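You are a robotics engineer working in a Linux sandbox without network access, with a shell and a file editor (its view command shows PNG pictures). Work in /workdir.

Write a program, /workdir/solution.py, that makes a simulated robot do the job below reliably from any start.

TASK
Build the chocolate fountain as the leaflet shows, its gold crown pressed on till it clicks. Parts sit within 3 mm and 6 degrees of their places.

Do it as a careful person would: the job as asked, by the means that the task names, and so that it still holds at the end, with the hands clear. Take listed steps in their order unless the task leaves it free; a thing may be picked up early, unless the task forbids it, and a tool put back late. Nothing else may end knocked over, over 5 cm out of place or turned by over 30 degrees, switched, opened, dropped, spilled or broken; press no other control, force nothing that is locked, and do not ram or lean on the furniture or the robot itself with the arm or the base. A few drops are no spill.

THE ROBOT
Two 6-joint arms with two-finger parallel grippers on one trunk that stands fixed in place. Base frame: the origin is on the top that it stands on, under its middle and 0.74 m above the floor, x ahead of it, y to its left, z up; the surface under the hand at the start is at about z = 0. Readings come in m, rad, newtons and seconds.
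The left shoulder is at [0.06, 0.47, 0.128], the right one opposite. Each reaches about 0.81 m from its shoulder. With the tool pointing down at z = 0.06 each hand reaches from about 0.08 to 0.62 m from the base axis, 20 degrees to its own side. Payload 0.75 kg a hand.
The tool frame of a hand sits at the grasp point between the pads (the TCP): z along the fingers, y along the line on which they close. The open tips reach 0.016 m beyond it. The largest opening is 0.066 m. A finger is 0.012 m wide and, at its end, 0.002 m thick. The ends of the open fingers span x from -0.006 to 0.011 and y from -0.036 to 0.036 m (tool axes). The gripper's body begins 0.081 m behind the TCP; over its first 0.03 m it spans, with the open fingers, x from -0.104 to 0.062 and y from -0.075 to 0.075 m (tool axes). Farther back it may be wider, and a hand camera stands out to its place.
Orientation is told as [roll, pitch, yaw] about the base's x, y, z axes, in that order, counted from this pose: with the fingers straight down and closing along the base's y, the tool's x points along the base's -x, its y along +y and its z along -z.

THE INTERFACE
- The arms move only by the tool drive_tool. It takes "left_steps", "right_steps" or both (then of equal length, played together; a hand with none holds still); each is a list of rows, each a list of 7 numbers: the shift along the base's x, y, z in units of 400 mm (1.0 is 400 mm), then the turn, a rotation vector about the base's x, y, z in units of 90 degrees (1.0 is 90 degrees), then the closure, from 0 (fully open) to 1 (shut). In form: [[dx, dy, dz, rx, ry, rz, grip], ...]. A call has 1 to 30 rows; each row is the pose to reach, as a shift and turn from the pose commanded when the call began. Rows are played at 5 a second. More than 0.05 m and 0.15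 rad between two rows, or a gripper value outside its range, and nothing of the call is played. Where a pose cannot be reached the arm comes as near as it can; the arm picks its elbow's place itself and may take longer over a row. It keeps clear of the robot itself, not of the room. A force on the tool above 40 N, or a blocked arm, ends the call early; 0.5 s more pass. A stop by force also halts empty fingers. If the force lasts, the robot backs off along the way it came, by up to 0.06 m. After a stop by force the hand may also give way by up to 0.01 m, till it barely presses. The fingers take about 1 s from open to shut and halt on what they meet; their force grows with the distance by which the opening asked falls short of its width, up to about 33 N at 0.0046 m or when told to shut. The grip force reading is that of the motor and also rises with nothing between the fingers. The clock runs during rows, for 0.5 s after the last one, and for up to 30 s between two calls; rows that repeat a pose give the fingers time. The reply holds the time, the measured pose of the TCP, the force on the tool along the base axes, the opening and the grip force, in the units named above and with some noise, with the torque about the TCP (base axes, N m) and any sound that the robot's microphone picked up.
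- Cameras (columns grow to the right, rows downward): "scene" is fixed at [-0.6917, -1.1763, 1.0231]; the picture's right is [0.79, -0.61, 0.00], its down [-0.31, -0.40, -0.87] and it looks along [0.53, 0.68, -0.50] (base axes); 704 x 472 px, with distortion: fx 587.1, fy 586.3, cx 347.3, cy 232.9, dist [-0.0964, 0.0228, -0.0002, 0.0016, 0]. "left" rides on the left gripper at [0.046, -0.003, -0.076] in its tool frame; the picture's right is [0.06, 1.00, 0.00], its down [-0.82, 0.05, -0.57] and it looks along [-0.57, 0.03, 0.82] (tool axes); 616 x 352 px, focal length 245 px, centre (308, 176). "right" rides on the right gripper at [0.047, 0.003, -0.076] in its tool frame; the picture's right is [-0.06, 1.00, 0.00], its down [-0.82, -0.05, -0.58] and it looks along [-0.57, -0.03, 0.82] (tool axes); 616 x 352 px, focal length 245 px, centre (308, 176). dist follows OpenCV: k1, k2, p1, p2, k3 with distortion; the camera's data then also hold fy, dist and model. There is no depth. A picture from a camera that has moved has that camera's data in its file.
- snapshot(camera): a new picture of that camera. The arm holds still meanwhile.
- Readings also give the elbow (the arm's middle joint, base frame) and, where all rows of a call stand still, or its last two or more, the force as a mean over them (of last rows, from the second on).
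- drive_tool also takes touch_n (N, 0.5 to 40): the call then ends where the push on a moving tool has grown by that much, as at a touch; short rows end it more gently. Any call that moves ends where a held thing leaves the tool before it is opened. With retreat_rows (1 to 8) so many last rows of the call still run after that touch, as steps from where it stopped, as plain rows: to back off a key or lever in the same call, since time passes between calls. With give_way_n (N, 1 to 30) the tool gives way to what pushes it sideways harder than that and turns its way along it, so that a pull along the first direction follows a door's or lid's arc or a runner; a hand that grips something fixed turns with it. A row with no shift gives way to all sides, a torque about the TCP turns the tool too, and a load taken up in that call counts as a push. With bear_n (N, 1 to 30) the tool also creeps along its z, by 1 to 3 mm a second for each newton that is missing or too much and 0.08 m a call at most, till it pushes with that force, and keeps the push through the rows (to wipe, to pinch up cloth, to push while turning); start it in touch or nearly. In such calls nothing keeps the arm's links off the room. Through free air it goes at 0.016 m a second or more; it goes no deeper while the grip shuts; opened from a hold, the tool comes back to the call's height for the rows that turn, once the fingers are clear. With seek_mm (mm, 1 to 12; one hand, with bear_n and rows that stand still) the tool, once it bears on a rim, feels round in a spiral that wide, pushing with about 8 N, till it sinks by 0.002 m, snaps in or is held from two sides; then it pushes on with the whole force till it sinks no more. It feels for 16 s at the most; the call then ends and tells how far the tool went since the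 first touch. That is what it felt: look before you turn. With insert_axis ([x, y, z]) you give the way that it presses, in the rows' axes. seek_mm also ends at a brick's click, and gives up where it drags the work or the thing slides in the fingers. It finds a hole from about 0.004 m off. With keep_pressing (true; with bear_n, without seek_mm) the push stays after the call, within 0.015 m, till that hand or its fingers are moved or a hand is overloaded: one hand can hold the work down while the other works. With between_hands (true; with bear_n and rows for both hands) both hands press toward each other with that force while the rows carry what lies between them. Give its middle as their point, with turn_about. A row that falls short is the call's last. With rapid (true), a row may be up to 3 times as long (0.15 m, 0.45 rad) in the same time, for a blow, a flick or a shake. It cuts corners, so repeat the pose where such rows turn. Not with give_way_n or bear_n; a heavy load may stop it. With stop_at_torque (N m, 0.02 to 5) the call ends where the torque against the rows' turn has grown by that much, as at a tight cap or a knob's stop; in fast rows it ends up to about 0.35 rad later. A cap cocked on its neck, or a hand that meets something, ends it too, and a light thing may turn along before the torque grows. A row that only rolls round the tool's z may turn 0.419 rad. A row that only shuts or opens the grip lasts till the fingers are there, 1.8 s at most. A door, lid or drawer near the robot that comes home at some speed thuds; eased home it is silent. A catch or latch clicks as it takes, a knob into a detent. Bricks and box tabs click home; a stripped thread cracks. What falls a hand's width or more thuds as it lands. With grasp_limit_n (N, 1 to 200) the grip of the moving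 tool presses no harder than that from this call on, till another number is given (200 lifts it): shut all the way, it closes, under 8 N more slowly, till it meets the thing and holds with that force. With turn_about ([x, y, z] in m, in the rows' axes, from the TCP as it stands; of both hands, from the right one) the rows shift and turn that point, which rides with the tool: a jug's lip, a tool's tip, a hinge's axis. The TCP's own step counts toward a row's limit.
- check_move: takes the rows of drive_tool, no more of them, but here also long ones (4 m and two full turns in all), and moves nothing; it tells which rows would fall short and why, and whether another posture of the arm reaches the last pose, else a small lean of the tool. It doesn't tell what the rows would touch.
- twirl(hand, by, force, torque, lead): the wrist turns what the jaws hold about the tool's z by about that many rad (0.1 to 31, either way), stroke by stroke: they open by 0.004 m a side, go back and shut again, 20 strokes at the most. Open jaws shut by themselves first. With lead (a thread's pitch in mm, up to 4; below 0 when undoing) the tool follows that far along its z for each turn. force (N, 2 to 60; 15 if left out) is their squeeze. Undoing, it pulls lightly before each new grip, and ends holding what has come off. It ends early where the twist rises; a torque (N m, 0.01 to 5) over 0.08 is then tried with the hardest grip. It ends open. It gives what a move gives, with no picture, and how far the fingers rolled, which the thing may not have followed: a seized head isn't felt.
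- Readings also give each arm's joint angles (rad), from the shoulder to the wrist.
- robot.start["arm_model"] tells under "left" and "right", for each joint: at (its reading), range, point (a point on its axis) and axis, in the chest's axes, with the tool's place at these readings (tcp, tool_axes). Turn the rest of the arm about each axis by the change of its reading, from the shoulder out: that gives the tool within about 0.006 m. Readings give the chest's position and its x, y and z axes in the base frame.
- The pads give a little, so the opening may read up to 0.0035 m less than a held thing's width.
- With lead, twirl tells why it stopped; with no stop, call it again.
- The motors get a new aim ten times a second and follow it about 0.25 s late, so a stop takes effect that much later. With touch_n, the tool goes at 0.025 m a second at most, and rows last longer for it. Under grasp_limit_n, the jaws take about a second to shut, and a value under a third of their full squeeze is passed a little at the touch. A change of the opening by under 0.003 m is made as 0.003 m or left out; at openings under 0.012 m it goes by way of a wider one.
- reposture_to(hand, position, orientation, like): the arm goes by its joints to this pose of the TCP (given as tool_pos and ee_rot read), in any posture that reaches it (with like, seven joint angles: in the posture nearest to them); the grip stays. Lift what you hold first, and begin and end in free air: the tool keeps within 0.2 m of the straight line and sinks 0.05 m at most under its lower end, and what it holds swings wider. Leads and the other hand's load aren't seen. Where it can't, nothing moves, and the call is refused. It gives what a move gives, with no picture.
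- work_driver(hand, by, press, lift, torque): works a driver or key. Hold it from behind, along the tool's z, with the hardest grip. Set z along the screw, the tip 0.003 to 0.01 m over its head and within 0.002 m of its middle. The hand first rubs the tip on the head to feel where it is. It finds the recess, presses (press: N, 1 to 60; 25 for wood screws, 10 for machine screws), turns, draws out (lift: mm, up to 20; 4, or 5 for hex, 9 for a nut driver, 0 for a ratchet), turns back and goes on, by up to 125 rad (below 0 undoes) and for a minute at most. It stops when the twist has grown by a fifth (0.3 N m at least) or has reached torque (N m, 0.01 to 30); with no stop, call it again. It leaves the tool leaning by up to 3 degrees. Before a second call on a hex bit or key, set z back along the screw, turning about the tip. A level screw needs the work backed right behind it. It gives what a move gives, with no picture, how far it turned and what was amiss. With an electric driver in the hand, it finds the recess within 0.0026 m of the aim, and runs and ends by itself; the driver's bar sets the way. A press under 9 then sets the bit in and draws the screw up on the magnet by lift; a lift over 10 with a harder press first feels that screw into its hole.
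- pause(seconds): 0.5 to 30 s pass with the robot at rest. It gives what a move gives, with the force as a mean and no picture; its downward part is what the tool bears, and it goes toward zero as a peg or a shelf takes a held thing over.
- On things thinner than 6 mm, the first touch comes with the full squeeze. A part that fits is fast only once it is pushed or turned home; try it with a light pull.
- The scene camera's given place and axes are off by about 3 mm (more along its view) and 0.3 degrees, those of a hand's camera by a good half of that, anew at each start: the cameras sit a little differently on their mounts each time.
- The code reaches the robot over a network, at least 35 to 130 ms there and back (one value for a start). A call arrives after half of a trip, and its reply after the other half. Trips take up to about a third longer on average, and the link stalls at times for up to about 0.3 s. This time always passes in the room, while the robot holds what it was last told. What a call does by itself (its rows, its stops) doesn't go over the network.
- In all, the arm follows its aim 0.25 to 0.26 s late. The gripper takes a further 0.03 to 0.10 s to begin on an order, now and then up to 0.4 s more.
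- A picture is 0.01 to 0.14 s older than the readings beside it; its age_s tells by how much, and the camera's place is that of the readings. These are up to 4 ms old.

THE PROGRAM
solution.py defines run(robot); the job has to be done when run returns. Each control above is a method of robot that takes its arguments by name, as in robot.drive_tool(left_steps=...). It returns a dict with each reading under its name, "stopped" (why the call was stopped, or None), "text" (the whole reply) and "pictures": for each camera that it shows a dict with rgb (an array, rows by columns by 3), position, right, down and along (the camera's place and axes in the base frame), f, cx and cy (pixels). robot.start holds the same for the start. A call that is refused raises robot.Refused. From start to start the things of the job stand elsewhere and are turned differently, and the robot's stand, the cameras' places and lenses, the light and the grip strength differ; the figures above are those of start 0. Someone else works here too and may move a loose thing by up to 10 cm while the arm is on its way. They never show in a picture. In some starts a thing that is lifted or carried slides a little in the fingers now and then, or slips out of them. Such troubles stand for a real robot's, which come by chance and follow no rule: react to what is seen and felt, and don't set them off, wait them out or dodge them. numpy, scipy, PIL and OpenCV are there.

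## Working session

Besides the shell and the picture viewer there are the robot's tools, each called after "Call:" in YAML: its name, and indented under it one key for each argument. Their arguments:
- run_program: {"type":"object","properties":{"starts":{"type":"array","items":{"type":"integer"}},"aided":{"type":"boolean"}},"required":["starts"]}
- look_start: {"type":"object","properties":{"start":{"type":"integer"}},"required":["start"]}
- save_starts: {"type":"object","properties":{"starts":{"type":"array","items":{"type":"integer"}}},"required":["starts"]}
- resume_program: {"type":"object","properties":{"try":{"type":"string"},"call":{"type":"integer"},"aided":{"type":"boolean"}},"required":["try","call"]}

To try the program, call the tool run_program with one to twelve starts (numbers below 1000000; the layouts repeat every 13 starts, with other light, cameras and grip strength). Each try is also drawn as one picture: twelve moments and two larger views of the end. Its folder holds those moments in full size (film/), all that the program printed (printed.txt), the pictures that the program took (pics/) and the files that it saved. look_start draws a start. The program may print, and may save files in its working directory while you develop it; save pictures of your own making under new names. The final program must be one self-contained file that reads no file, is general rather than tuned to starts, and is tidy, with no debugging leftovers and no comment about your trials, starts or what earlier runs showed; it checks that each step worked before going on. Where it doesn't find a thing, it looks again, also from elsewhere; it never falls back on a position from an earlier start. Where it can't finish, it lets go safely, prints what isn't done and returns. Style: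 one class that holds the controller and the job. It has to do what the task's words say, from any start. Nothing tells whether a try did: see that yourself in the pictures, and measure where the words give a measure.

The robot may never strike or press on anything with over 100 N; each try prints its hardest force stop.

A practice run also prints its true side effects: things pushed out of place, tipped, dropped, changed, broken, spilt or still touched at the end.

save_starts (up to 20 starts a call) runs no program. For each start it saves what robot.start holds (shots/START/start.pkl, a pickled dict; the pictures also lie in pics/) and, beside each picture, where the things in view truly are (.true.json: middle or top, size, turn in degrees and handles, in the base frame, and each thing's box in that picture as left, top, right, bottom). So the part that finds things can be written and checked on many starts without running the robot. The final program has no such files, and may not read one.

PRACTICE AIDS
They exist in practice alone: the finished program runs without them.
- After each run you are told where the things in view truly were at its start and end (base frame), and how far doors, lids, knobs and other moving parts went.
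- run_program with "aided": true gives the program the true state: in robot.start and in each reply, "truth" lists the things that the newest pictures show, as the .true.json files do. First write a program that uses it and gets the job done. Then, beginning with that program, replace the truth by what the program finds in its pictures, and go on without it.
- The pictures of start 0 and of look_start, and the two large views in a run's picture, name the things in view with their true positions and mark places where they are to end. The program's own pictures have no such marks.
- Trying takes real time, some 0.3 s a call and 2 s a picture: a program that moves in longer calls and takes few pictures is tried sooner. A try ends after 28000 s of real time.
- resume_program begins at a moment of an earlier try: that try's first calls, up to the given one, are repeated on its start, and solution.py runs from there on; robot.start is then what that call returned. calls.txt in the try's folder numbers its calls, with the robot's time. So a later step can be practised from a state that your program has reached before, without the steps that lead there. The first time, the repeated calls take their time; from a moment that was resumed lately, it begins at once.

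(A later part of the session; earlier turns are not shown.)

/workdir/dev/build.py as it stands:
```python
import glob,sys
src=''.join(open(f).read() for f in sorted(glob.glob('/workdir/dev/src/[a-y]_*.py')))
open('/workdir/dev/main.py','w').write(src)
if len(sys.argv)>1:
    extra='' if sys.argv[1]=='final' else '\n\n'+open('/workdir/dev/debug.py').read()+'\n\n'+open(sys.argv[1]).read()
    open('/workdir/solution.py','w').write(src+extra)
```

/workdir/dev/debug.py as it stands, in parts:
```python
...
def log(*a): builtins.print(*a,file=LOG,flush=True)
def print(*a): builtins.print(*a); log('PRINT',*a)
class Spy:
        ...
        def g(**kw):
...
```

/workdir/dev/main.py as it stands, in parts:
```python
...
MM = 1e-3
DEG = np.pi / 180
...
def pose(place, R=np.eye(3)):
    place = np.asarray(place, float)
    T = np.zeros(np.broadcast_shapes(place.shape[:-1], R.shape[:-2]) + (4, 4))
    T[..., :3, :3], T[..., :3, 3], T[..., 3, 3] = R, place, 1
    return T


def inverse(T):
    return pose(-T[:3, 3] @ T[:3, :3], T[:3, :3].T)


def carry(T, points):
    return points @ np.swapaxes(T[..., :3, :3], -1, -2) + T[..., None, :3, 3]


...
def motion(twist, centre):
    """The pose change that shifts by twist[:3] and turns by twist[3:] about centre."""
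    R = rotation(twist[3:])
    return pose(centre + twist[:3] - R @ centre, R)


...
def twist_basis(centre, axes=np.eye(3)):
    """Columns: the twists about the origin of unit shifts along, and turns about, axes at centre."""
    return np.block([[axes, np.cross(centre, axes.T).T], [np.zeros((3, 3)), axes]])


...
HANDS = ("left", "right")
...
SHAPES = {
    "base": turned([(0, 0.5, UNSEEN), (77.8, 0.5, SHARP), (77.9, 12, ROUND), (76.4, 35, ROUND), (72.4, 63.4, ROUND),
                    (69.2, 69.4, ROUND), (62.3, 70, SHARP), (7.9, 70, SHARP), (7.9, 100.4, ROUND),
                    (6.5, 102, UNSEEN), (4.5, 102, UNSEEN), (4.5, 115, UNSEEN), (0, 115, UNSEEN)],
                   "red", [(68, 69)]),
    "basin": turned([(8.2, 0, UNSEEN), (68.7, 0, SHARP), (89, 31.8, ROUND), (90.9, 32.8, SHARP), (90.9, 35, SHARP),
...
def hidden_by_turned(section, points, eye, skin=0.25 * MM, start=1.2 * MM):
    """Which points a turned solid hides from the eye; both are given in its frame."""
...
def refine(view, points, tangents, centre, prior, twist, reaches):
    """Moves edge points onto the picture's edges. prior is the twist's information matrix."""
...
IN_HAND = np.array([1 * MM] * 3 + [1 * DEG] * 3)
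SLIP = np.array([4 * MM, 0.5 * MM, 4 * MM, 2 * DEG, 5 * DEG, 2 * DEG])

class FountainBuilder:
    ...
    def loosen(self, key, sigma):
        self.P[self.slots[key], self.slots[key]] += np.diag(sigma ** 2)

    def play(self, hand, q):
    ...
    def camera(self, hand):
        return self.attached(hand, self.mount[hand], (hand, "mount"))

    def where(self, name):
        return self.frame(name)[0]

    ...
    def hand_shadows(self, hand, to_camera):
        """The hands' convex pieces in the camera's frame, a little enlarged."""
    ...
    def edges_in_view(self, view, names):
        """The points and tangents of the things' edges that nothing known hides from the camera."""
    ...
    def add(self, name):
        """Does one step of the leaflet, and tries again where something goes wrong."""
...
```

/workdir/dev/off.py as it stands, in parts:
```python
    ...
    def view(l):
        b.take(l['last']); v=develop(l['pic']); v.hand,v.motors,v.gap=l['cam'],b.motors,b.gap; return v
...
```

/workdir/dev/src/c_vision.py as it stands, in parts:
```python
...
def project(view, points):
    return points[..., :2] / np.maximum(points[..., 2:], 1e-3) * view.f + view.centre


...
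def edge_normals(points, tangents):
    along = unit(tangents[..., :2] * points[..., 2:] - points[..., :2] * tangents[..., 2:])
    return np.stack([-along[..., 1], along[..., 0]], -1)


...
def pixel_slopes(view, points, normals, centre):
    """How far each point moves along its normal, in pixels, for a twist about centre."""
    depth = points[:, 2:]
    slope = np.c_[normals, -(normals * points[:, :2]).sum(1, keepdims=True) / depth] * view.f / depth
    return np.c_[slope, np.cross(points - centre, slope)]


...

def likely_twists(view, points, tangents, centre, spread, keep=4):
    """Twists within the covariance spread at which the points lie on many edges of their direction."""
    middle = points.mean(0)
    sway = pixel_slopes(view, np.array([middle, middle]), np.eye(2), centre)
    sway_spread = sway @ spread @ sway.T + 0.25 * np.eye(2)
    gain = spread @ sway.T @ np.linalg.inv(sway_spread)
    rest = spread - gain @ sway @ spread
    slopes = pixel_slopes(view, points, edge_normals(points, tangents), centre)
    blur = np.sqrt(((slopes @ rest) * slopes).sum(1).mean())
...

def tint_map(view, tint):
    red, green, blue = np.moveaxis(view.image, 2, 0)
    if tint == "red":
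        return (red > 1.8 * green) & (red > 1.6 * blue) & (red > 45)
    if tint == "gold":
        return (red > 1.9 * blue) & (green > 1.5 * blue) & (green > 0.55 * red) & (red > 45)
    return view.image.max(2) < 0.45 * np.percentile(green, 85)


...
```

```bash
cd /workdir && grep -A1 -E "fit 378 right" runs/029_start109/log.txt | head -3;  grep -E "fit 163 " runs/029_start110/log.txt; python3 - <<'E'
import sys; sys.path.insert(0,'dev'); from ed import sub
s=open('dev/src/c_vision.py').read()
a=s.index('def likely_twists'); b=s.index('def tint_map')
s=s[:a]+'''def shape_changes(slopes, spread, most=200):
    """Twists that cover the covariance spread, so close together that edges move by few pixels between them."""
    values, vectors = np.linalg.eigh(spread)
    root = vectors * np.sqrt(np.maximum(values, 0))
    _, blurs, mixes = np.linalg.svd(slopes @ root / np.sqrt(len(slopes)), full_matrices=False)
    step = 1.6
    while np.prod(2 * np.floor(2.5 * blurs / step) + 1) > most:
        step *= 1.1
    stops = np.array(list(itertools.product(*(np.arange(-count, count + 1) * step / max(blur, 0.1)
                                              for blur, count in zip(blurs, np.floor(2.5 * blurs / step))))))
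    return stops[np.linalg.norm(stops, axis=1) < 2.8] @ mixes @ root.T


def likely_twists(view, points, tangents, centre, spread, keep=5):
    """Twists within the covariance spread at which the points lie on many edges of their direction.

    A swing about the camera only shifts the picture, so all swings are tried at once with a template.
    """
    sway = pixel_slopes(view, np.array([centre, centre]), np.eye(2), centre)
    swing = twist_basis(-centre)[:, 3:5]
    swing = swing @ np.linalg.inv(sway @ swing)
    sway_spread, rest = sway @ spread @ sway.T + 0.25 * np.eye(2), np.eye(6) - swing @ sway
    reach = int(min(90, 3 + 3.5 * np.sqrt(np.diag(sway_spread).max())))
    border = reach + 60
    field = cv2.copyMakeBorder(cv2.GaussianBlur(view.directions, (0, 0), 1.2), *[border] * 4, cv2.BORDER_CONSTANT)
    shifts = np.dstack(np.meshgrid(*[np.arange(-reach, reach + 1)] * 2))
    penalty = 0.002 * ((shifts @ np.linalg.inv(sway_spread)) * shifts).sum(2)
    found = []
    for twist in shape_changes(pixel_slopes(view, points, edge_normals(points, tangents), centre), rest @ spread @ rest.T):
        T = motion(twist, centre)
        moved = carry(T, points)
        nx, ny = edge_normals(moved, tangents @ T[:3, :3].T).T
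        pixels = np.clip(np.round(project(view, moved)), -59, view.size + 58).astype(int)
        low, high = pixels.min(0), pixels.max(0)
        template = np.zeros((*(high - low + 1)[::-1], 2), np.float32)
        np.add.at(template, tuple((pixels - low).T[::-1]), np.c_[nx * nx - ny * ny, 2 * nx * ny])
        (left, top), (right, bottom) = low + border - reach, high + border + reach + 1
        fit = cv2.matchTemplate(field[top:bottom, left:right], template, cv2.TM_CCORR) / len(points) - penalty
        for _ in range(2):
            best = np.unravel_index(fit.argmax(), fit.shape)
            found.append((fit[best], twist, shifts[best]))
            fit[np.abs(shifts - shifts[best]).max(2) < 4] = -1
    twists = []
    for _, twist, shift in sorted(found, key=lambda entry: -entry[0])[:keep]:
        wanted = project(view, centre + twist[:3]) + shift
        for _ in range(3):
            twist = twist + swing @ (wanted - project(view, centre + twist[:3]))
        twists.append(twist)
    return twists


'''+s[b:]
open('dev/src/c_vision.py','w').write(s)
sub('e_','''SLIP = np.array([4 * MM, 0.5 * MM, 4 * MM, 2 * DEG, 5 * DEG, 2 * DEG])''','''SLIP = np.array([4 * MM, 0.3 * MM, 4 * MM, 0.4 * DEG, 5 * DEG, 0.4 * DEG])''')
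sub('e_','''        self.P[self.slots[key], self.slots[key]] += np.diag(sigma ** 2)
''','''        """Adds doubt about a thing's pose; a held thing turns about the grasp point."""
        thing = self.things[key]
        basis = twist_basis(-thing.pose[:3, 3] * (thing.parent in HANDS)) * sigma
        self.P[self.slots[key], self.slots[key]] += basis @ basis.T
''')
E
python3 dev/build.py; sed -i 's/Pool(4)/Pool(2)/' tmp/t2.py; python3 tmp/t2.py 6 3; python3 tmp/t2.py 8 10
```

```text
    fit 378 right medium tier+0 n509 sc 0.15 sur 23.6 [-0.  -0.6  0. ] [1.4 0.1 0.1]
    fit 378 right medium tier+0 n509 sc 0.71 sur 3.0 [ 0.   0.4 -0.8] [ 8.9 -1.3 -0.5]
MARK picked medium tier call 378 t=402.1
    fit 163 right basin+0 n541 sc 0.38 sur 50.3 [-0.  -1.2  0.6] [ 1.  -0.1 -0.2]
    fit 163 right basin+0 n541 sc 0.74 sur 0.7 [-0.1 -3.2  1.2] [-1.3  0.1  0.1]
basin 17 good 16 lost 0 wrong [(109, 118, np.float64(5.3), np.float64(1.5))] t 0.87 minsc 0.52
auger 18 good 15 lost 0 wrong [(105, 177, np.float64(2.5), np.float64(0.8)), (106, 186, np.float64(1.9), np.float64(0.9)), (110, 249, np.float64(1.9), np.float64(0.9))] t 0.61 minsc 0.60
column 18 good 18 lost 0 wrong [] t 1.10 minsc 0.53
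large tier 18 good 18 lost 0 wrong [] t 0.68 minsc 0.54
medium tier 15 good 14 lost 0 wrong [(107, 399, np.float64(5.2), np.float64(1.9))] t 0.64 minsc 0.51
small tier 15 good 15 lost 0 wrong [] t 0.60 minsc 0.57
crown 15 good 15 lost 0 wrong [] t 0.49 minsc 0.60
guide 15 good 11 lost 0 wrong [(105, 672, np.float64(1.8), np.float64(0.4)), (108, 662, np.float64(4.1), np.float64(1.9)), (108, 710, np.float64(1.6), np.float64(7.9)), (109, 694, np.float64(1.9), np.float64(0.2))] t 0.16 minsc 0.41
[(109, 'medium tier', 378, None, np.float32(0.14793289)), (110, 'basin', 163, None, np.float32(0.3840019)), (110, 'medium tier', 476, None, np.float32(0.16394126)), (110, 'medium tier', 476, None, np.float32(0.16394126))]
basin 17 good 16 lost 1 wrong [] t 0.95 minsc 0.52
auger 18 good 18 lost 0 wrong [] t 0.64 minsc 0.60
column 18 good 15 lost 3 wrong [] t 1.02 minsc 0.53
large tier 18 good 12 lost 1 wrong [(106, 393, np.float64(3.2), np.float64(3.0)), (107, 326, np.float64(2.6), np.float64(0.5)), (109, 303, np.float64(1.7), np.float64(0.9)), (109, 307, np.float64(0.6), np.float64(1.9)), (109, 349, np.float64(1.9), np.float64(1.4))] t 0.77 minsc 0.54
medium tier 15 good 11 lost 1 wrong [(106, 432, np.float64(1.8), np.float64(0.6)), (107, 443, np.float64(1.5), np.float64(1.1)), (108, 423, np.float64(1.0), np.float64(1.5))] t 0.61 minsc 0.51
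small tier 15 good 15 lost 0 wrong [] t 0.65 minsc 0.57
crown 15 good 13 lost 1 wrong [(108, 598, np.float64(2.5), np.float64(6.7))] t 0.47 minsc 0.60
guide 15 good 13 lost 0 wrong [(105, 672, np.float64(5.2), np.float64(0.9)), (108, 710, np.float64(10.4), np.float64(0.1))] t 0.17 minsc 0.41
[(109, 'medium tier', 378, None, np.float32(0.14793289)), (110, 'basin', 163, None, np.float32(0.3840019)), (110, 'medium tier', 476, None, np.float32(0.16394126)), (110, 'medium tier', 476, None, np.float32(0.16394126))]
```

```bash
cd /workdir && python3 - <<'E'
import sys; sys.path.insert(0,'dev'); from ed import sub
sub('e_','''    def edges_in_view(self, view, names):
        """The points and tangents of the things' edges that nothing known hides from the camera."""
        to_camera = inverse(self.camera(view.hand)[0])
        poses = {name: to_camera @ self.where(name) for name in self.things}
        hulls, points, tangents = self.hand_shadows(view.hand, to_camera), [], []
        for name in names:
            T, eye = poses[name], inverse(poses[name])[:3, 3]
''','''    def edges_in_view(self, view, names, change=np.eye(4)):
        """The points and tangents of those edges that nothing known would hide after a change of the things' pose."""
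        to_camera = inverse(self.camera(view.hand)[0])
        poses = {name: to_camera @ self.where(name) for name in self.things}
        hulls, points, tangents = self.hand_shadows(view.hand, to_camera), [], []
        for name in names:
            T = change @ poses[name]
            eye = inverse(T)[:3, 3]
''')
sub('e_','''            for other in poses.keys() - {name}:
                back = inverse(poses[other])
                seen[seen] = ~hidden_by_turned(SHAPES[other].section, carry(back, placed[seen]), back[:3, 3], -0.3 * MM)
            points.append(placed[seen])
            tangents.append(along[seen] @ T[:3, :3].T)
''','''            for other in poses.keys() - {name}:
                back = inverse(change @ poses[other] if other in names else poses[other])
                seen[seen] = ~hidden_by_turned(SHAPES[other].section, carry(back, placed[seen]), back[:3, 3], -0.3 * MM)
            points.append(carry(poses[name], local[seen]))
            tangents.append(along[seen] @ poses[name][:3, :3].T)
''')
sub('e_','''        best = max(fits, key=lambda fit: fit.score - 0.004 * fit.surprise)
''','''        best = max(fits, key=lambda fit: fit.score - 0.004 * fit.surprise)
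        change = motion(best.twist, centre)
        if np.linalg.norm(carry(change, points) - points, axis=1).max() > 6 * pixel:
            edges = self.edges_in_view(view, names, change)
            if len(edges[0]) > 0.6 * len(points):
                best = refine(view, *edges, centre, prior, best.twist, (4, 3, 3, 2, 1.5))
''')
E
python3 dev/build.py; python3 tmp/t2.py 6 3; python3 tmp/t2.py 8 10
```

```text
basin 17 good 15 lost 0 wrong [(107, 89, np.float64(5.6), np.float64(1.0)), (109, 118, np.float64(5.2), np.float64(1.1))] t 0.89 minsc 0.52
auger 18 good 12 lost 0 wrong [(105, 177, np.float64(2.5), np.float64(0.8)), (106, 182, np.float64(4.0), np.float64(1.4)), (106, 186, np.float64(1.9), np.float64(0.9)), (108, 160, np.float64(3.1), np.float64(1.2)), (109, 151, np.float64(2.0), np.float64(1.0)), (110, 249, np.float64(1.7), np.float64(0.7))] t 0.64 minsc 0.60
column 18 good 15 lost 0 wrong [(105, 271, np.float64(5.3), np.float64(1.8)), (108, 277, np.float64(2.6), np.float64(0.6)), (109, 208, np.float64(4.0), np.float64(0.4))] t 1.12 minsc 0.53
large tier 18 good 17 lost 0 wrong [(108, 348, np.float64(3.2), np.float64(0.7))] t 0.69 minsc 0.54
medium tier 15 good 13 lost 0 wrong [(106, 428, np.float64(5.1), np.float64(1.4)), (107, 399, np.float64(5.2), np.float64(1.9))] t 0.65 minsc 0.51
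small tier 15 good 14 lost 0 wrong [(108, 483, np.float64(3.7), np.float64(1.0))] t 0.61 minsc 0.57
crown 15 good 13 lost 0 wrong [(108, 566, np.float64(5.2), np.float64(1.6)), (109, 529, np.float64(3.5), np.float64(1.3))] t 0.51 minsc 0.60
guide 15 good 10 lost 1 wrong [(105, 625, np.float64(3.8), np.float64(1.7)), (108, 662, np.float64(4.1), np.float64(1.9)), (108, 710, np.float64(1.9), np.float64(8.3)), (109, 694, np.float64(1.9), np.float64(0.2))] t 0.17 minsc 0.41
[(109, 'medium tier', 378, None, np.float32(0.14793289)), (110, 'basin', 163, None, np.float32(0.3840019)), (110, 'medium tier', 476, None, np.float32(0.16394126)), (110, 'medium tier', 476, None, np.float32(0.16394126))]
basin 17 good 17 lost 0 wrong [] t 0.78 minsc 0.52
auger 18 good 18 lost 0 wrong [] t 0.54 minsc 0.60
column 18 good 16 lost 2 wrong [] t 0.80 minsc 0.53
large tier 18 good 17 lost 0 wrong [(106, 393, np.float64(2.1), np.float64(2.3))] t 0.59 minsc 0.54
medium tier 15 good 14 lost 1 wrong [] t 0.47 minsc 0.51
small tier 15 good 15 lost 0 wrong [] t 0.50 minsc 0.57
crown 15 good 14 lost 1 wrong [] t 0.38 minsc 0.60
guide 15 good 12 lost 1 wrong [(105, 672, np.float64(1.7), np.float64(0.5)), (108, 710, np.float64(10.4), np.float64(0.1))] t 0.15 minsc 0.41
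[(109, 'medium tier', 378, None, np.float32(0.14793289)), (110, 'basin', 163, None, np.float32(0.3840019)), (110, 'medium tier', 476, None, np.float32(0.16394126)), (110, 'medium tier', 476, None, np.float32(0.16394126))]
```

```bash
cd /workdir && python3 - <<'E'
import sys; sys.path.insert(0,'dev'); from ed import sub
sub('c_','''    score = (strength * (np.abs(offsets - slopes @ step) < 0.7)).mean()
    return Record(twist=twist, information=information, score=score, surprise=twist @ prior @ twist)
''','''    found, surprise = (strength * (np.abs(offsets - slopes @ step) < 0.7)).mean(), twist @ prior @ twist
    return Record(twist=twist, information=information, score=found - 0.004 * surprise, surprise=surprise)
''')
sub('e_','key=lambda fit: fit.score - 0.004 * fit.surprise)','key=lambda fit: fit.score)')
sub('h_','fit.score - 0.004 * fit.surprise if fit','fit.score if fit')
E
python3 dev/build.py; python3 tmp/t2.py 3 1;python3 tmp/t2.py 6 3; python3 tmp/t2.py 8 10
```

```text
basin 17 good 13 lost 0 wrong [(106, 119, np.float64(2.1), np.float64(0.2)), (109, 81, np.float64(2.9), np.float64(0.3)), (109, 85, np.float64(2.4), np.float64(0.6)), (110, 194, np.float64(2.0), np.float64(0.2))] t 0.70 minsc 0.41
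auger 18 good 15 lost 0 wrong [(106, 182, np.float64(2.1), np.float64(0.5)), (108, 154, np.float64(2.7), np.float64(0.8)), (108, 160, np.float64(1.8), np.float64(0.4))] t 0.50 minsc 0.60
column 18 good 18 lost 0 wrong [] t 0.89 minsc 0.52
large tier 18 good 18 lost 0 wrong [] t 0.45 minsc 0.54
medium tier 15 good 15 lost 0 wrong [] t 0.54 minsc 0.51
small tier 15 good 15 lost 0 wrong [] t 0.47 minsc 0.56
crown 15 good 15 lost 0 wrong [] t 0.41 minsc 0.56
guide 15 good 12 lost 1 wrong [(105, 625, np.float64(2.0), np.float64(0.5)), (108, 662, np.float64(2.2), np.float64(0.6))] t 0.14 minsc 0.41
[(109, 'medium tier', 378, None, np.float64(0.017599518039498108)), (110, 'basin', 163, None, np.float64(0.1810945349521439)), (110, 'medium tier', 476, None, np.float64(0.15517632447818933)), (110, 'medium tier', 476, None, np.float64(0.15517632447818933))]
basin 17 good 17 lost 0 wrong [] t 0.71 minsc 0.41
auger 18 good 18 lost 0 wrong [] t 0.51 minsc 0.60
column 18 good 18 lost 0 wrong [] t 0.89 minsc 0.52
large tier 18 good 18 lost 0 wrong [] t 0.57 minsc 0.54
medium tier 15 good 15 lost 0 wrong [] t 0.52 minsc 0.51
small tier 15 good 15 lost 0 wrong [] t 0.49 minsc 0.56
crown 15 good 15 lost 0 wrong [] t 0.41 minsc 0.56
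guide 15 good 12 lost 1 wrong [(108, 710, np.float64(1.9), np.float64(8.3)), (109, 694, np.float64(1.9), np.float64(0.2))] t 0.14 minsc 0.41
[(109, 'medium tier', 378, None, np.float64(0.017599518039498108)), (110, 'basin', 163, None, np.float64(0.1810945349521439)), (110, 'medium tier', 476, None, np.float64(0.15517632447818933)), (110, 'medium tier', 476, None, np.float64(0.15517632447818933))]
basin 17 good 17 lost 0 wrong [] t 0.90 minsc 0.41
auger 18 good 18 lost 0 wrong [] t 0.63 minsc 0.60
column 18 good 16 lost 2 wrong [] t 0.97 minsc 0.52
large tier 18 good 17 lost 0 wrong [(106, 393, np.float64(2.1), np.float64(2.3))] t 0.76 minsc 0.54
medium tier 15 good 14 lost 1 wrong [] t 0.60 minsc 0.51
small tier 15 good 15 lost 0 wrong [] t 0.58 minsc 0.56
crown 15 good 14 lost 1 wrong [] t 0.46 minsc 0.56
guide 15 good 11 lost 2 wrong [(105, 672, np.float64(1.7), np.float64(0.5)), (108, 710, np.float64(10.4), np.float64(0.1))] t 0.17 minsc 0.41
[(109, 'medium tier', 378, None, np.float64(0.017599518039498108)), (110, 'basin', 163, None, np.float64(0.1810945349521439)), (110, 'medium tier', 476, None, np.float64(0.15517632447818933)), (110, 'medium tier', 476, None, np.float64(0.15517632447818933))]
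```

```bash
cd /workdir && for r in 105 106 107 108 109; do echo == $r; grep -B7 -A4 "heard: snap" runs/029_start$r/log.txt | grep drive | grep -v heard | sed -E 's/ +/ /g' | cut -c1-150 | tail -9; done
```

```text
== 105
 drive 595 right cmd [-0.5 0.3 -6.3] [-0. 0. 0.] got [ 0.1 0.9 -3.1] [ 0.6 -0.2 -0.1] gap 33.8 F [ 3.9 5.9 11.2] 
 drive 596 right cmd [ 0. -0. -6.] [0. 0. 0.] got [0.7 1.3 0.5] [ 0.7 -0.5 -0. ] gap 33.6 F [ 5.9 7.7 14.4] 
 drive 597 right cmd [-0.7 -1.3 -6. ] [-0.7 0.5 0. ] got [-0.7 -0.7 -0.3] [ 0.1 -0.1 0. ] gap 33.6 F [ 3.5 5. 12.9] 
 drive 598 right cmd [-0. -0.6 -6. ] [-0.8 0.6 -0. ] got [-0.8 -1.2 -0.9] [-0.3 0.2 -0. ] gap 33.6 F [-0.3 -0.4 11.6] 
 drive 599 right cmd [ 0.8 0.6 -6. ] [-0.5 0.3 0. ] got [-0.1 -0. -0.2] [ 0.1 -0.1 -0.1] gap 33.6 F [ 3. 4.9 20.6] 
 drive 600 right cmd [ 0.9 0.6 -6. ] [-0.5 0.4 0.1] got [ 0.1 0.2 -0.3] [0.1 0.1 0.1] gap 33.6 F [-1.1 0.4 19.9] 
 drive 601 right cmd [-0.9 0.8 30. ] [ 2.5 -1.8 -0.1] got [-0.6 -0.3 -0.1] [-0.5 0.2 -0.2] gap 33.6 F [-4.3 -6.4 -0.6] 
 drive 602 right cmd [0. 0. 0.] got [-0.5 -0.3 -1.7] [-0.3 0.4 -0.1] gap 26.5 F [-6.3 -9.9 -2.8] 
 drive 603 right cmd [ 1.8 1. 52.9] [ 0. -0. 0.] got [ 0.3 3.1 48.3] [-0.5 0.3 0.7] gap 26.5 F [ -9. -12.6 -7.1] 
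== 106
 drive 628 right cmd [-1.5 0.1 -6.6] [-0. 0. 0.] got [-1.1 0.5 -6.4] [-0. 0. -0.] gap 33.8 F [2.9 2.5 5.7] 
 drive 630 right cmd [-0.6 -0.4 -6.1] [-0. 0. 0.] got [ 0.6 0.5 -4.4] [ 0.3 -0.4 -0.1] gap 33.4 F [ 5.1 6.9 11.9] 
 drive 631 right cmd [ 0. 0. -6.] [0. 0. 0.] got [0.3 0.3 0.1] [ 0.7 -0.7 0.1] gap 33.3 F [ 6.1 6. 15.6] 
 drive 632 right cmd [-0.3 -0.3 -6. ] [-0.7 0.7 -0.1] got [-0.8 -0.2 -0.2] [ 0.1 -0.1 0. ] gap 33.3 F [ 3.7 4.3 17. ] 
 drive 633 right cmd [ 0.5 -0.1 -6. ] [-0.8 0.8 -0.1] got [-0.3 -0.5 -0.3] [-0.1 0.2 -0.2] gap 33.3 F [-0.5 -0.6 16.6] 
 drive 634 right cmd [ 0.9 0.4 -6. ] [-0.7 0.5 0. ] got [-0.3 -0.7 -0.6] [-0.3 0.2 0.2] gap 33.1 F [-8.2 -9.5 3.3] 
 drive 635 right cmd [-1.1 0.1 24. ] [ 2.2 -2. 0.2] got [-0.9 -0.7 -0.1] [-0.6 0.3 0.2] gap 33.2 F [-4. -4.5 -0.7] 
 drive 636 right cmd [0. 0. 0.] got [-0.5 0.4 -0.2] [ 0.1 0.2 -0.2] gap 25.8 F [-0.5 -1. 1.6] 
 drive 637 right cmd [ 2.5 1.3 51.3] [ 0. -0. -0.] got [ 1.1 1.5 46.1] [-0.4 0.3 0.3] gap 25.8 F [-9.4 -9.2 -8.8] 
== 107
 drive 602 right cmd [ 0. -0.9 -6.7] [-0. 0. -0.] got [ 0.3 0.2 -5.2] [ 0.3 -0.1 -0.1] gap 33.6 F [ 3.1 7.6 11.2] 
 drive 603 right cmd [ 0. 0. -6.] [0. 0. 0.] got [ 0. -0.3 0. ] [ 0.6 -0.2 0.1] gap 33.6 F [ 2.5 7.7 13.7] 
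 drive 604 right cmd [-0. 0.3 -6. ] [-0.6 0.2 -0.1] got [0.4 0.6 0.1] [ 0.4 -0.3 -0.1] gap 33.6 F [ 1.3 5.2 16.4] 
 drive 605 right cmd [-0.4 -0.3 -6. ] [-1.1 0.4 -0. ] got [-0.5 -0.8 -0.3] [-0.2 -0.1 0. ] gap 33.3 F [ 0.1 -1.3 13.1] 
 drive 606 right cmd [ 0.1 0.5 -6. ] [-0.8 0.6 -0. ] got [-0.3 -0.8 -0.9] [-0.4 0.3 -0.1] gap 33.3 F [-3.3 -8.6 9.4] 
 drive 607 right cmd [ 0.4 1.3 -6. ] [-0.4 0.2 0.1] got [ 0.3 0.4 -0.3] [0. 0.1 0. ] gap 33.3 F [ -4.6 -12.6 13.6] 
 drive 608 right cmd [-0. -1.9 30. ] [ 2.9 -1.4 0. ] got [-0.4 -0.7 0.1] [-0.5 0.3 0.1] gap 33.3 F [-3. -7.2 -1.5] 
 drive 609 right cmd [0. 0. 0.] got [-0.4 0.1 -0.2] [ 0. 0.1 -0.1] gap 26.1 F [-0.9 -0.7 4.1] 
 drive 610 right cmd [ 0.9 1.5 51.5] [ 0. -0. -0.] got [ 1.2 -0.3 47.2] [-0.3 0.1 -0. ] gap 26.1 F [ -5.1 -11.9 -7.6] 
== 108
 drive 619 left cmd [ -0.3 0.7 -11. ] [0. 0. 0.] got [ -0.1 0.3 -10.2] [-0.1 -0.1 -0. ] gap 34.0 F [-0.4 -0.4 5.7] 
 drive 621 left cmd [-0.1 0.6 -6.7] [0. 0. 0.] got [ 0. -1. -5.6] [-0.4 -0.2 0. ] gap 33.7 F [ 4.3 -6.5 11.3] 
 drive 622 left cmd [-0. 0. -6.] [0. 0. 0.] got [ 0.5 -0.6 -0.4] [-0.7 -0.3 0. ] gap 32.9 F [ 3.3 -4.8 15.7] 
 drive 623 left cmd [-0.5 0.6 -6. ] [ 0.7 0.3 -0. ] got [-0. 1.3 -0.6] [ 0.1 -0.1 0. ] gap 32.9 F [ 3.2 -4.1 18.3] 
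 drive 624 left cmd [-0.5 -0.7 -6. ] [ 0.7 0.4 -0. ] got [-0.2 0.5 -0.9] [0.1 0.2 0.2] gap 32.6 F [ 2.3 0. 15.2] 
 drive 625 left cmd [ 1. 0.2 18. ] [-1.4 -0.8 0. ] got [-1. 0.9 0.2] [ 0.7 0.3 -0.4] gap 32.9 F [-5.1 7.5 -2.8] 
 drive 626 left cmd [0. 0. 0.] got [-0.6 -0.3 -0.6] [0.2 0.1 0.1] gap 26.3 F [0. 0.1 5.4] 
 drive 627 left cmd [ 1.3 -1.8 52.3] [-0. -0. 0.] got [ 0.9 -1.2 46.9] [ 0.4 0.3 -0.4] gap 26.3 F [-5.8 8.6 -7.1] 
== 109
 drive 588 right cmd [-0.1 0.2 -6. ] [-0.7 0.7 -0.1] got [-0.7 -0.5 -0.4] [-0.1 0.4 0.1] gap 31.8 F [-0.2 -1.7 11.4] 
 drive 589 right cmd [ 0.6 0.7 -6. ] [-0.6 0.3 -0.2] got [ 0.2 -0.1 0.2] [ 0.1 0. -0.3] gap 31.8 F [-2. -4.4 12.9] 
 drive 590 right cmd [ 0.4 0.7 -6. ] [-0.7 0.3 0.1] got [-0. 0.3 -0.1] [-0.2 -0.1 -0.1] gap 31.8 F [-1.2 -3.4 17.1] 
 drive 591 right cmd [ 0.4 0.4 -6. ] [-0.4 0.4 0.2] got [ 0. 0.3 -0.2] [-0.1 -0.1 0.4] gap 31.8 F [-5.6 -6.7 17.1] 
 drive 592 right cmd [ 0.4 0.1 -6. ] [-0.3 0.5 -0.2] got [0.7 0.3 0.1] [ 0.2 0. -0.4] gap 31.8 F [-0.4 -0.8 26. ] 
 drive 593 right cmd [-0.3 -0.2 -6. ] [-0.6 0.5 0.1] got [ 0.1 0.5 -1.1] [ 0.2 0. -0.1] gap 31.5 F [-2.9 -3.9 28.9] 
 drive 594 right cmd [-1.1 -1.7 48. ] [ 4.1 -3.2 0.2] got [-1.1 -1.5 1.1] [-0.6 0.5 0.3] gap 32.9 F [-2.8 -2.9 0.6] 
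 drive 595 right cmd [0. 0. 0.] got [-0.2 -0.4 -0.4] [-0.2 0.1 0. ] gap 25.5 F [-0.5 -1.2 -0.4] 
 drive 596 right cmd [ 0.9 1.3 52.1] [ 0. -0. -0.] got [ 1.2 0.9 50. ] [-0.3 0.2 0. ] gap 25.5 F [ -8. -10.9 -8. ] 
```

```bash
cd /workdir && cat > tmp/stats.py <<'E'
import re,glob,sys,collections,numpy as np
S=collections.defaultdict(list)
for f in sorted(glob.glob(f'/workdir/runs/{sys.argv[1]}*/log.txt')):
    L=open(f).read().split('\n'); cur='explore'; phase=''
    seen=collections.Counter()
    for l in L:
        m=re.match(r'PLAN (.*) (left|right) tilt',l)
        if m: cur=m[1]; hand=m[2]; phase='pick'
        if l.startswith('MARK picked'): phase='put'
        if l.startswith('RECOVER'): phase='rec'
        m=re.match(r'\s+fit (\d+) (\w+) ([a-z ]+)\+(\d) (none|n(\d+) sc (\S+) sur (\S+))',l)
        if m and cur!='explore' and phase!='rec':
            seen[m[1],m[3]]+=1
            if seen[m[1],m[3]]>1: continue
            S[cur,phase,'own' if m[2]==hand else 'other',m[3]+('+' if m[4]!='0' else '')].append((float(m[7]) if m[7] else np.nan,float(m[8]) if m[8] else np.nan))
for k,v in S.items():
    v=np.array(v); g=v[~np.isnan(v[:,0])]
    print(k,len(v),'none',len(v)-len(g),*(('sc',np.percentile(g[:,0],[0,10,50]).round(2),'sur',np.percentile(g[:,1],[50,90,100]).round(1)) if len(g) else ()))
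E
python3 tmp/stats.py 029
```

```text
('basin', 'pick', 'own', 'basin') 58 none 0 sc [0.38 0.68 0.83] sur [ 0.6  6.8 50.3]
('basin', 'put', 'own', 'basin') 69 none 0 sc [0.15 0.59 0.67] sur [ 1.3 11.2 39.7]
('basin', 'put', 'other', 'base') 63 none 0 sc [0.6  0.69 0.83] sur [ 0.5  4.1 32.6]
('basin', 'put', 'other', 'basin') 63 none 0 sc [0.5  0.55 0.64] sur [ 2.   9.2 32.9]
('basin', 'put', 'own', 'base') 6 none 6
('auger', 'pick', 'own', 'holder') 6 none 0 sc [0.74 0.77 0.82] sur [0.2 0.9 1.1]
('auger', 'pick', 'own', 'auger') 36 none 0 sc [0.51 0.58 0.66] sur [ 0.8  6.9 10.6]
('auger', 'put', 'own', 'auger') 57 none 0 sc [0.57 0.61 0.65] sur [0.3 2.1 6. ]
('auger', 'put', 'other', 'base+') 51 none 0 sc [0.64 0.67 0.7 ] sur [ 1.   4.8 14.9]
('auger', 'put', 'other', 'auger') 51 none 0 sc [0.55 0.59 0.63] sur [ 0.8  2.8 12.3]
('auger', 'put', 'own', 'base+') 6 none 0 sc [0.77 0.79 0.84] sur [0.4 1.2 1.3]
('column', 'pick', 'own', 'column') 42 none 0 sc [0.59 0.63 0.79] sur [ 0.5  1.5 68.3]
('column', 'put', 'own', 'column') 109 none 0 sc [0.53 0.59 0.75] sur [ 0.2  1.7 19.8]
('column', 'put', 'other', 'base+') 103 none 0 sc [0.55 0.6  0.67] sur [ 0.5  4.6 66.9]
('column', 'put', 'other', 'auger') 38 none 0 sc [0.48 0.5  0.59] sur [ 1.   3.3 20.2]
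('column', 'put', 'other', 'column') 103 none 0 sc [0.54 0.61 0.72] sur [0.7 2.7 9.6]
('column', 'put', 'other', 'basin') 59 none 0 sc [0.55 0.58 0.7 ] sur [0.2 0.8 6.4]
('column', 'put', 'own', 'base+') 6 none 0 sc [0.57 0.66 0.8 ] sur [0.8 1.4 1.6]
('large tier', 'pick', 'own', 'large tier') 48 none 0 sc [0.61 0.71 0.82] sur [ 0.8  2.2 13.2]
('large tier', 'put', 'own', 'large tier') 78 none 0 sc [0.47 0.55 0.69] sur [0.8 3.  6.6]
('large tier', 'put', 'other', 'base+') 72 none 0 sc [0.61 0.66 0.76] sur [ 0.6  4.7 17.1]
('large tier', 'put', 'other', 'column') 66 none 0 sc [0.47 0.54 0.71] sur [0.4 1.8 4.9]
('large tier', 'put', 'other', 'large tier') 72 none 0 sc [0.5  0.56 0.71] sur [ 1.   3.7 13.5]
('large tier', 'put', 'own', 'base+') 6 none 0 sc [0.71 0.71 0.74] sur [1.2 2.7 2.8]
('medium tier', 'pick', 'own', 'medium tier') 42 none 0 sc [0.15 0.66 0.76] sur [ 0.4  1.8 23.6]
('medium tier', 'put', 'own', 'medium tier') 64 none 0 sc [0.17 0.63 0.71] sur [ 0.5  8.6 46.1]
('medium tier', 'put', 'other', 'base+') 58 none 0 sc [0.6  0.66 0.71] sur [ 0.7  5.6 12.6]
('medium tier', 'put', 'other', 'column') 53 none 0 sc [0.38 0.56 0.74] sur [ 0.5  1.3 10.9]
('medium tier', 'put', 'other', 'medium tier') 58 none 0 sc [0.47 0.67 0.74] sur [ 1.2  2.9 13.4]
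('medium tier', 'put', 'own', 'base+') 5 none 0 sc [0.7  0.74 0.82] sur [1.5 1.9 2. ]
('small tier', 'pick', 'own', 'small tier') 41 none 0 sc [0.57 0.7  0.82] sur [0.6 2.7 3.9]
('small tier', 'put', 'own', 'small tier') 63 none 0 sc [0.61 0.66 0.76] sur [0.4 1.2 3.2]
('small tier', 'put', 'other', 'base+') 58 none 0 sc [0.65 0.67 0.74] sur [ 1.5  8.2 28.2]
('small tier', 'put', 'other', 'column') 53 none 7 sc [0.39 0.66 0.82] sur [0.5 5.7 8.8]
('small tier', 'put', 'other', 'small tier') 58 none 0 sc [0.62 0.66 0.74] sur [ 0.8  3.5 12.8]
('small tier', 'put', 'own', 'base+') 5 none 0 sc [0.7  0.71 0.81] sur [2.3 2.9 3.2]
('crown', 'pick', 'own', 'crown') 35 none 0 sc [0.47 0.55 0.75] sur [0.6 1.8 4. ]
('crown', 'put', 'own', 'crown') 75 none 0 sc [0.5  0.64 0.7 ] sur [ 0.5 15.6 27.1]
('crown', 'put', 'other', 'base+') 50 none 0 sc [0.7  0.74 0.78] sur [ 0.6  4.8 16.1]
('crown', 'put', 'other', 'column') 45 none 25 sc [0.62 0.67 0.76] sur [0.7 1.4 3.8]
('crown', 'put', 'other', 'crown') 55 none 0 sc [0.58 0.69 0.78] sur [1.1 2.3 4.8]
('crown', 'put', 'own', 'base+') 5 none 0 sc [0.61 0.65 0.75] sur [1.1 1.9 1.9]
('guide', 'pick', 'own', 'guide') 40 none 0 sc [0.52 0.58 0.7 ] sur [ 0.4  2.2 11. ]
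('guide', 'put', 'own', 'guide') 59 none 0 sc [0.42 0.54 0.71] sur [0.3 2.  5.2]
('guide', 'put', 'other', 'base+') 53 none 0 sc [0.44 0.5  0.58] sur [ 1.3  7.8 10.9]
('guide', 'put', 'other', 'auger') 26 none 26
('guide', 'put', 'other', 'guide') 53 none 0 sc [0.28 0.43 0.62] sur [1.5 3.2 6.8]
('guide', 'put', 'other', 'column') 23 none 23
('guide', 'put', 'own', 'base+') 4 none 0 sc [0.66 0.66 0.68] sur [3.2 4.2 4.5]
```

```bash
cd /workdir && python3 - <<'E'
import re,glob
for f in sorted(glob.glob('/workdir/runs/029*/log.txt')):
    L=open(f).read().split('\n')
    for i,l in enumerate(L[:-1]):
        m=re.match(r'\s+fit (\d+) (\w+) ([a-z ]+)\+(\d) n(\d+) sc (\S+) sur (\S+)',l); n=re.match(r'\s+fit (\d+) (\w+) ([a-z ]+)\+(\d) n(\d+) sc (\S+) sur (\S+)(.*)',L[i+1])
        if m and n and m[1]==n[1] and m[3]==n[3] and m[3]!='auger' and (float(m[7])>14 or float(n[6])>float(m[6])+0.06):
            prev=[x for x in L[max(0,i-8):i] if 'drive' in x or 'MARK' in x or 'OBS' in x][-1:]
            print(f[23:26],m[1],m[3],m[6],m[7],'->',n[6],n[8],'|',re.sub(r'\s+',' ',prev[0])[:60] if prev else '', re.findall(r'\| h \S+',prev[0]) if prev else '')
E
```

```text
105 113 basin 0.65 39.7 -> 0.65  [-0.  -0.4  0.2] [1.1 0.  0.1] |  drive 112 left cmd [-0. -0. -6.] [0. 0. 0.] got [ 0.5 -0.3  ['| h 28.8']
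105 116 basin 0.61 35.9 -> 0.56  [-0.  -0.4  0.2] [1.1 0.1 0.1] |  drive 115 left cmd [ -0. -0. -12.] [0. 0. 0.] got [ -0.2 0. ['| h 14.2']
105 119 basin 0.55 34.1 -> 0.52  [ 0.1 -0.6  0.3] [1.3 0.2 0.1] |  drive 118 left cmd [ -0. -0. -12.] [0. 0. 0.] got [ 0. 0.1  ['| h 3.1']
105 574 crown 0.67 20.7 -> 0.67  [-0.   0.2 -0.3] [ 1.3  0.3 -0.1] |  drive 573 right cmd [-0. -0. -2.2] [0. 0. 0.] got [ 0.4 0.2 ['| h 0.8']
105 577 crown 0.50 6.5 -> 0.71  [ 0.1  0.3 -0.4] [ 1.8 -2.5  0. ] |  drive 576 right cmd [-0. -0. -1.7] [0. 0. 0.] got [ 0.5 0.3 ['| h 0.4']
106 71 basin 0.84 21.3 -> 0.83  [-9.3  7.1  5.4] [-0.1 -0.1  0.1] |  drive 68 right cmd [0. 0. 0.] got [0. 0. 0.] [0. 0. 0.] gap []
106 119 basin 0.83 28.4 -> 0.83  [-0.   0.4 -0.4] [-1.2 -0.1  0. ] |  drive 118 right cmd [ 2.5 2.8 30.4] [ 2.9 -1. -0.3] got [ 2 []
106 208 base 0.70 1.8 -> 0.79  [ 0.1 -0.3  0.7] [-0.  -0.  -0.3] |  drive 206 left cmd [-0.1 0.2 -1. ] [ 0. 0. -0.] got [-0.2 0 ['| h 11.7']
106 609 crown 0.70 18.5 -> 0.70  [-0.   0.2 -0.4] [ 1.4  0.1 -0.2] |  drive 608 right cmd [-0. -0. -1.8] [0. 0. 0.] got [ 0.4 0.2 ['| h 0.7']
106 612 crown 0.70 27.1 -> 0.70  [-0.1  0.3 -0.5] [ 1.6  0.2 -0.4] |  drive 611 right cmd [-0. -0. -1.6] [0. 0. 0.] got [ 0.3 0.3 ['| h 0.5']
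107 101 base 0.82 32.6 -> 0.83  [ 0.5 -0.1 -1.4] [ 0.  -0.  -0.2] |  drive 99 left cmd [ 0.1 0.6 -12.4] [ 0. -0. 0.] got [ -0.2  ['| h 59.4']
107 120 basin 0.70 27.9 -> 0.70  [ 0.1 -0.4  0.1] [ 0.9 -0.   0. ] |  drive 119 left cmd [-0. -0. -6.] [0. 0. 0.] got [ 0.6 0.3 - ['| h 27.0']
107 123 basin 0.57 11.0 -> 0.78  [ 0.1 -0.5  0.2] [ 1.3 -0.  -0. ] |  drive 122 left cmd [ -0. -0. -12.] [0. 0. 0.] got [ 0.3 -0. ['| h 14.4']
107 129 basin 0.77 14.1 -> 0.76  [ 0.   0.2 -0.2] [-0.7  0.1  0.1] |  drive 128 left cmd [-0. -0. -4.2] [0. 0. 0.] got [ 0. -0.1  ['| h -0.4']
107 582 crown 0.62 14.5 -> 0.62  [-0.   0.2 -0.3] [ 1.3  3.2 -0.9] |  drive 581 right cmd [-0. -0. -2.5] [0. 0. 0.] got [ 0.1 0.1 ['| h 1.0']
107 585 crown 0.61 19.6 -> 0.62  [-0.   0.2 -0.4] [ 1.3 -1.5  0.2] |  drive 584 right cmd [-0. -0. -2.] [0. 0. 0.] got [0.1 0.4 0 ['| h 1.2']
108 87 basin 0.80 18.1 -> 0.80  [-0.1  0.4 -0.2] [-0.8  0.2  0.6] |  drive 86 left cmd [ 2.9 -7.4 9.1] [-2.5 -1.3 -0.4] got [ 2. []
108 100 base 0.93 14.2 -> 0.93  [ 0.5  0.4 -0.5] [-0.  -0.  -0.1] |  drive 98 left cmd [ -2.1 1.1 -11.8] [ 0. 0. -0.] got [ -3.5 ['| h 58.7']
108 386 medium tier 0.67 33.0 -> 0.69  [-0.2 -0.5 -1.5] [0.1 2.5 0.3] | MARK picked medium tier call 379 t=406.2 []
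108 389 medium tier 0.68 18.3 -> 0.69  [ 0.1 -0.3 -1.3] [ 0.  -2.9  0.9] | MARK picked medium tier call 379 t=406.2 []
108 601 crown 0.68 16.3 -> 0.69  [-0.   0.2 -0.3] [ 1.1  0.3 -0.1] |  drive 600 right cmd [-0. -0. -1.8] [0. 0. 0.] got [ 0. 0.2  ['| h 0.7']
109 81 basin 0.66 40.3 -> 0.66  [-0.1  0.5 -0.4] [-1.2 -0.5 -0.8] |  drive 80 left cmd [ 2.1 -2.3 21.3] [-2.1 -1.6 0.4] got [ 3. []
109 208 column 0.86 68.3 -> 0.86  [-0.2 -0.5 -0.8] [-1.9  1.  -0.4] |  drive 207 right cmd [-0. 0.9 31.4] [ 2.7 -1.1 0.2] got [ 0. []
109 211 column 0.85 19.8 -> 0.85  [ 0.1 -0.3 -0.4] [-0.9 -0.5 -0.1] | MARK picked column call 208 t=236.0 []
109 378 medium tier 0.15 23.6 -> 0.71  [ 0.   0.4 -0.8] [ 8.9 -1.3 -0.5] |  drive 377 right cmd [-0. -0. 60.] [0. 0. 0.] got [-4.6 1.4  []
109 416 medium tier 0.74 46.1 -> 0.75  [-0.5  0.4 -0.3] [2.  2.6 0.2] |  drive 415 right cmd [-0. -0. -6.] [0. 0. 0.] got [ 0. -0.3  ['| h 27.5']
109 419 medium tier 0.72 36.1 -> 0.74  [-0.3  0.4 -0.3] [1.6 1.3 0.1] |  drive 418 right cmd [ -0. -0. -12.] [0. 0. 0.] got [ 0.6 0. ['| h 15.5']
109 422 medium tier 0.73 30.3 -> 0.78  [-0.3  0.4 -0.3] [1.5 1.8 0.1] |  drive 421 right cmd [ -0. -0. -12.] [0. 0. 0.] got [ -0.3 - ['| h 3.5']
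109 425 medium tier 0.76 23.4 -> 0.78  [-0.2  0.4 -0.3] [1.3 1.4 0.1] |  drive 424 right cmd [-0. -0. -4.4] [0. 0. 0.] got [-0.5 0.1 ['| h -0.0']
109 562 crown 0.77 19.6 -> 0.78  [-0.   0.1 -0.3] [ 1.4 -0.8  0. ] |  drive 561 right cmd [-0. -0. -2.3] [0. 0. 0.] got [ 0.1 0.2 ['| h 0.8']
109 565 crown 0.77 21.1 -> 0.77  [-0.   0.1 -0.3] [ 1.5  0.1 -0.2] |  drive 564 right cmd [-0. -0. -1.7] [0. 0. 0.] got [-0.2 -0. ['| h 0.4']
109 568 crown 0.76 21.7 -> 0.77  [-0.   0.1 -0.4] [ 1.5 -0.3 -0.1] |  drive 567 right cmd [-0. -0. -1.5] [0. 0. 0.] got [-0. 0.1  ['| h 0.5']
110 163 basin 0.38 50.3 -> 0.74  [-0.1 -3.2  1.2] [-1.3  0.1  0.1] |  drive 162 right cmd [-3.2 -1.5 22. ] [ 2.1 -0.3 1. ] got [- []
110 191 basin 0.15 5.1 -> 0.74  [ 0.3 -4.1  1.9] [ 0.3  0.8 -0.4] |  drive 190 right cmd [-0. -0. -6.] [0. 0. 0.] got [-0.1 -0.  ['| h 27.1']
110 234 base 0.69 14.9 -> 0.48  [ 0.2 -0.7  1.3] [-0.1  0.1 -0. ] |  drive 232 left cmd [ -0.6 0.1 -10.9] [0.7 0.7 0.1] got [ -1 ['| h 38.6']
110 476 medium tier 0.17 2.9 -> 0.27  [-1.3 -4.7 -2.6] [-4.   1.3  1.3] | MARK picked medium tier call 472 t=502.4 []
110 477 medium tier 0.18 1.5 -> 0.42  [-0.7 -5.1  2.4] [-0.8 -0.1 -0.3] | MARK picked medium tier call 472 t=502.4 []
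```

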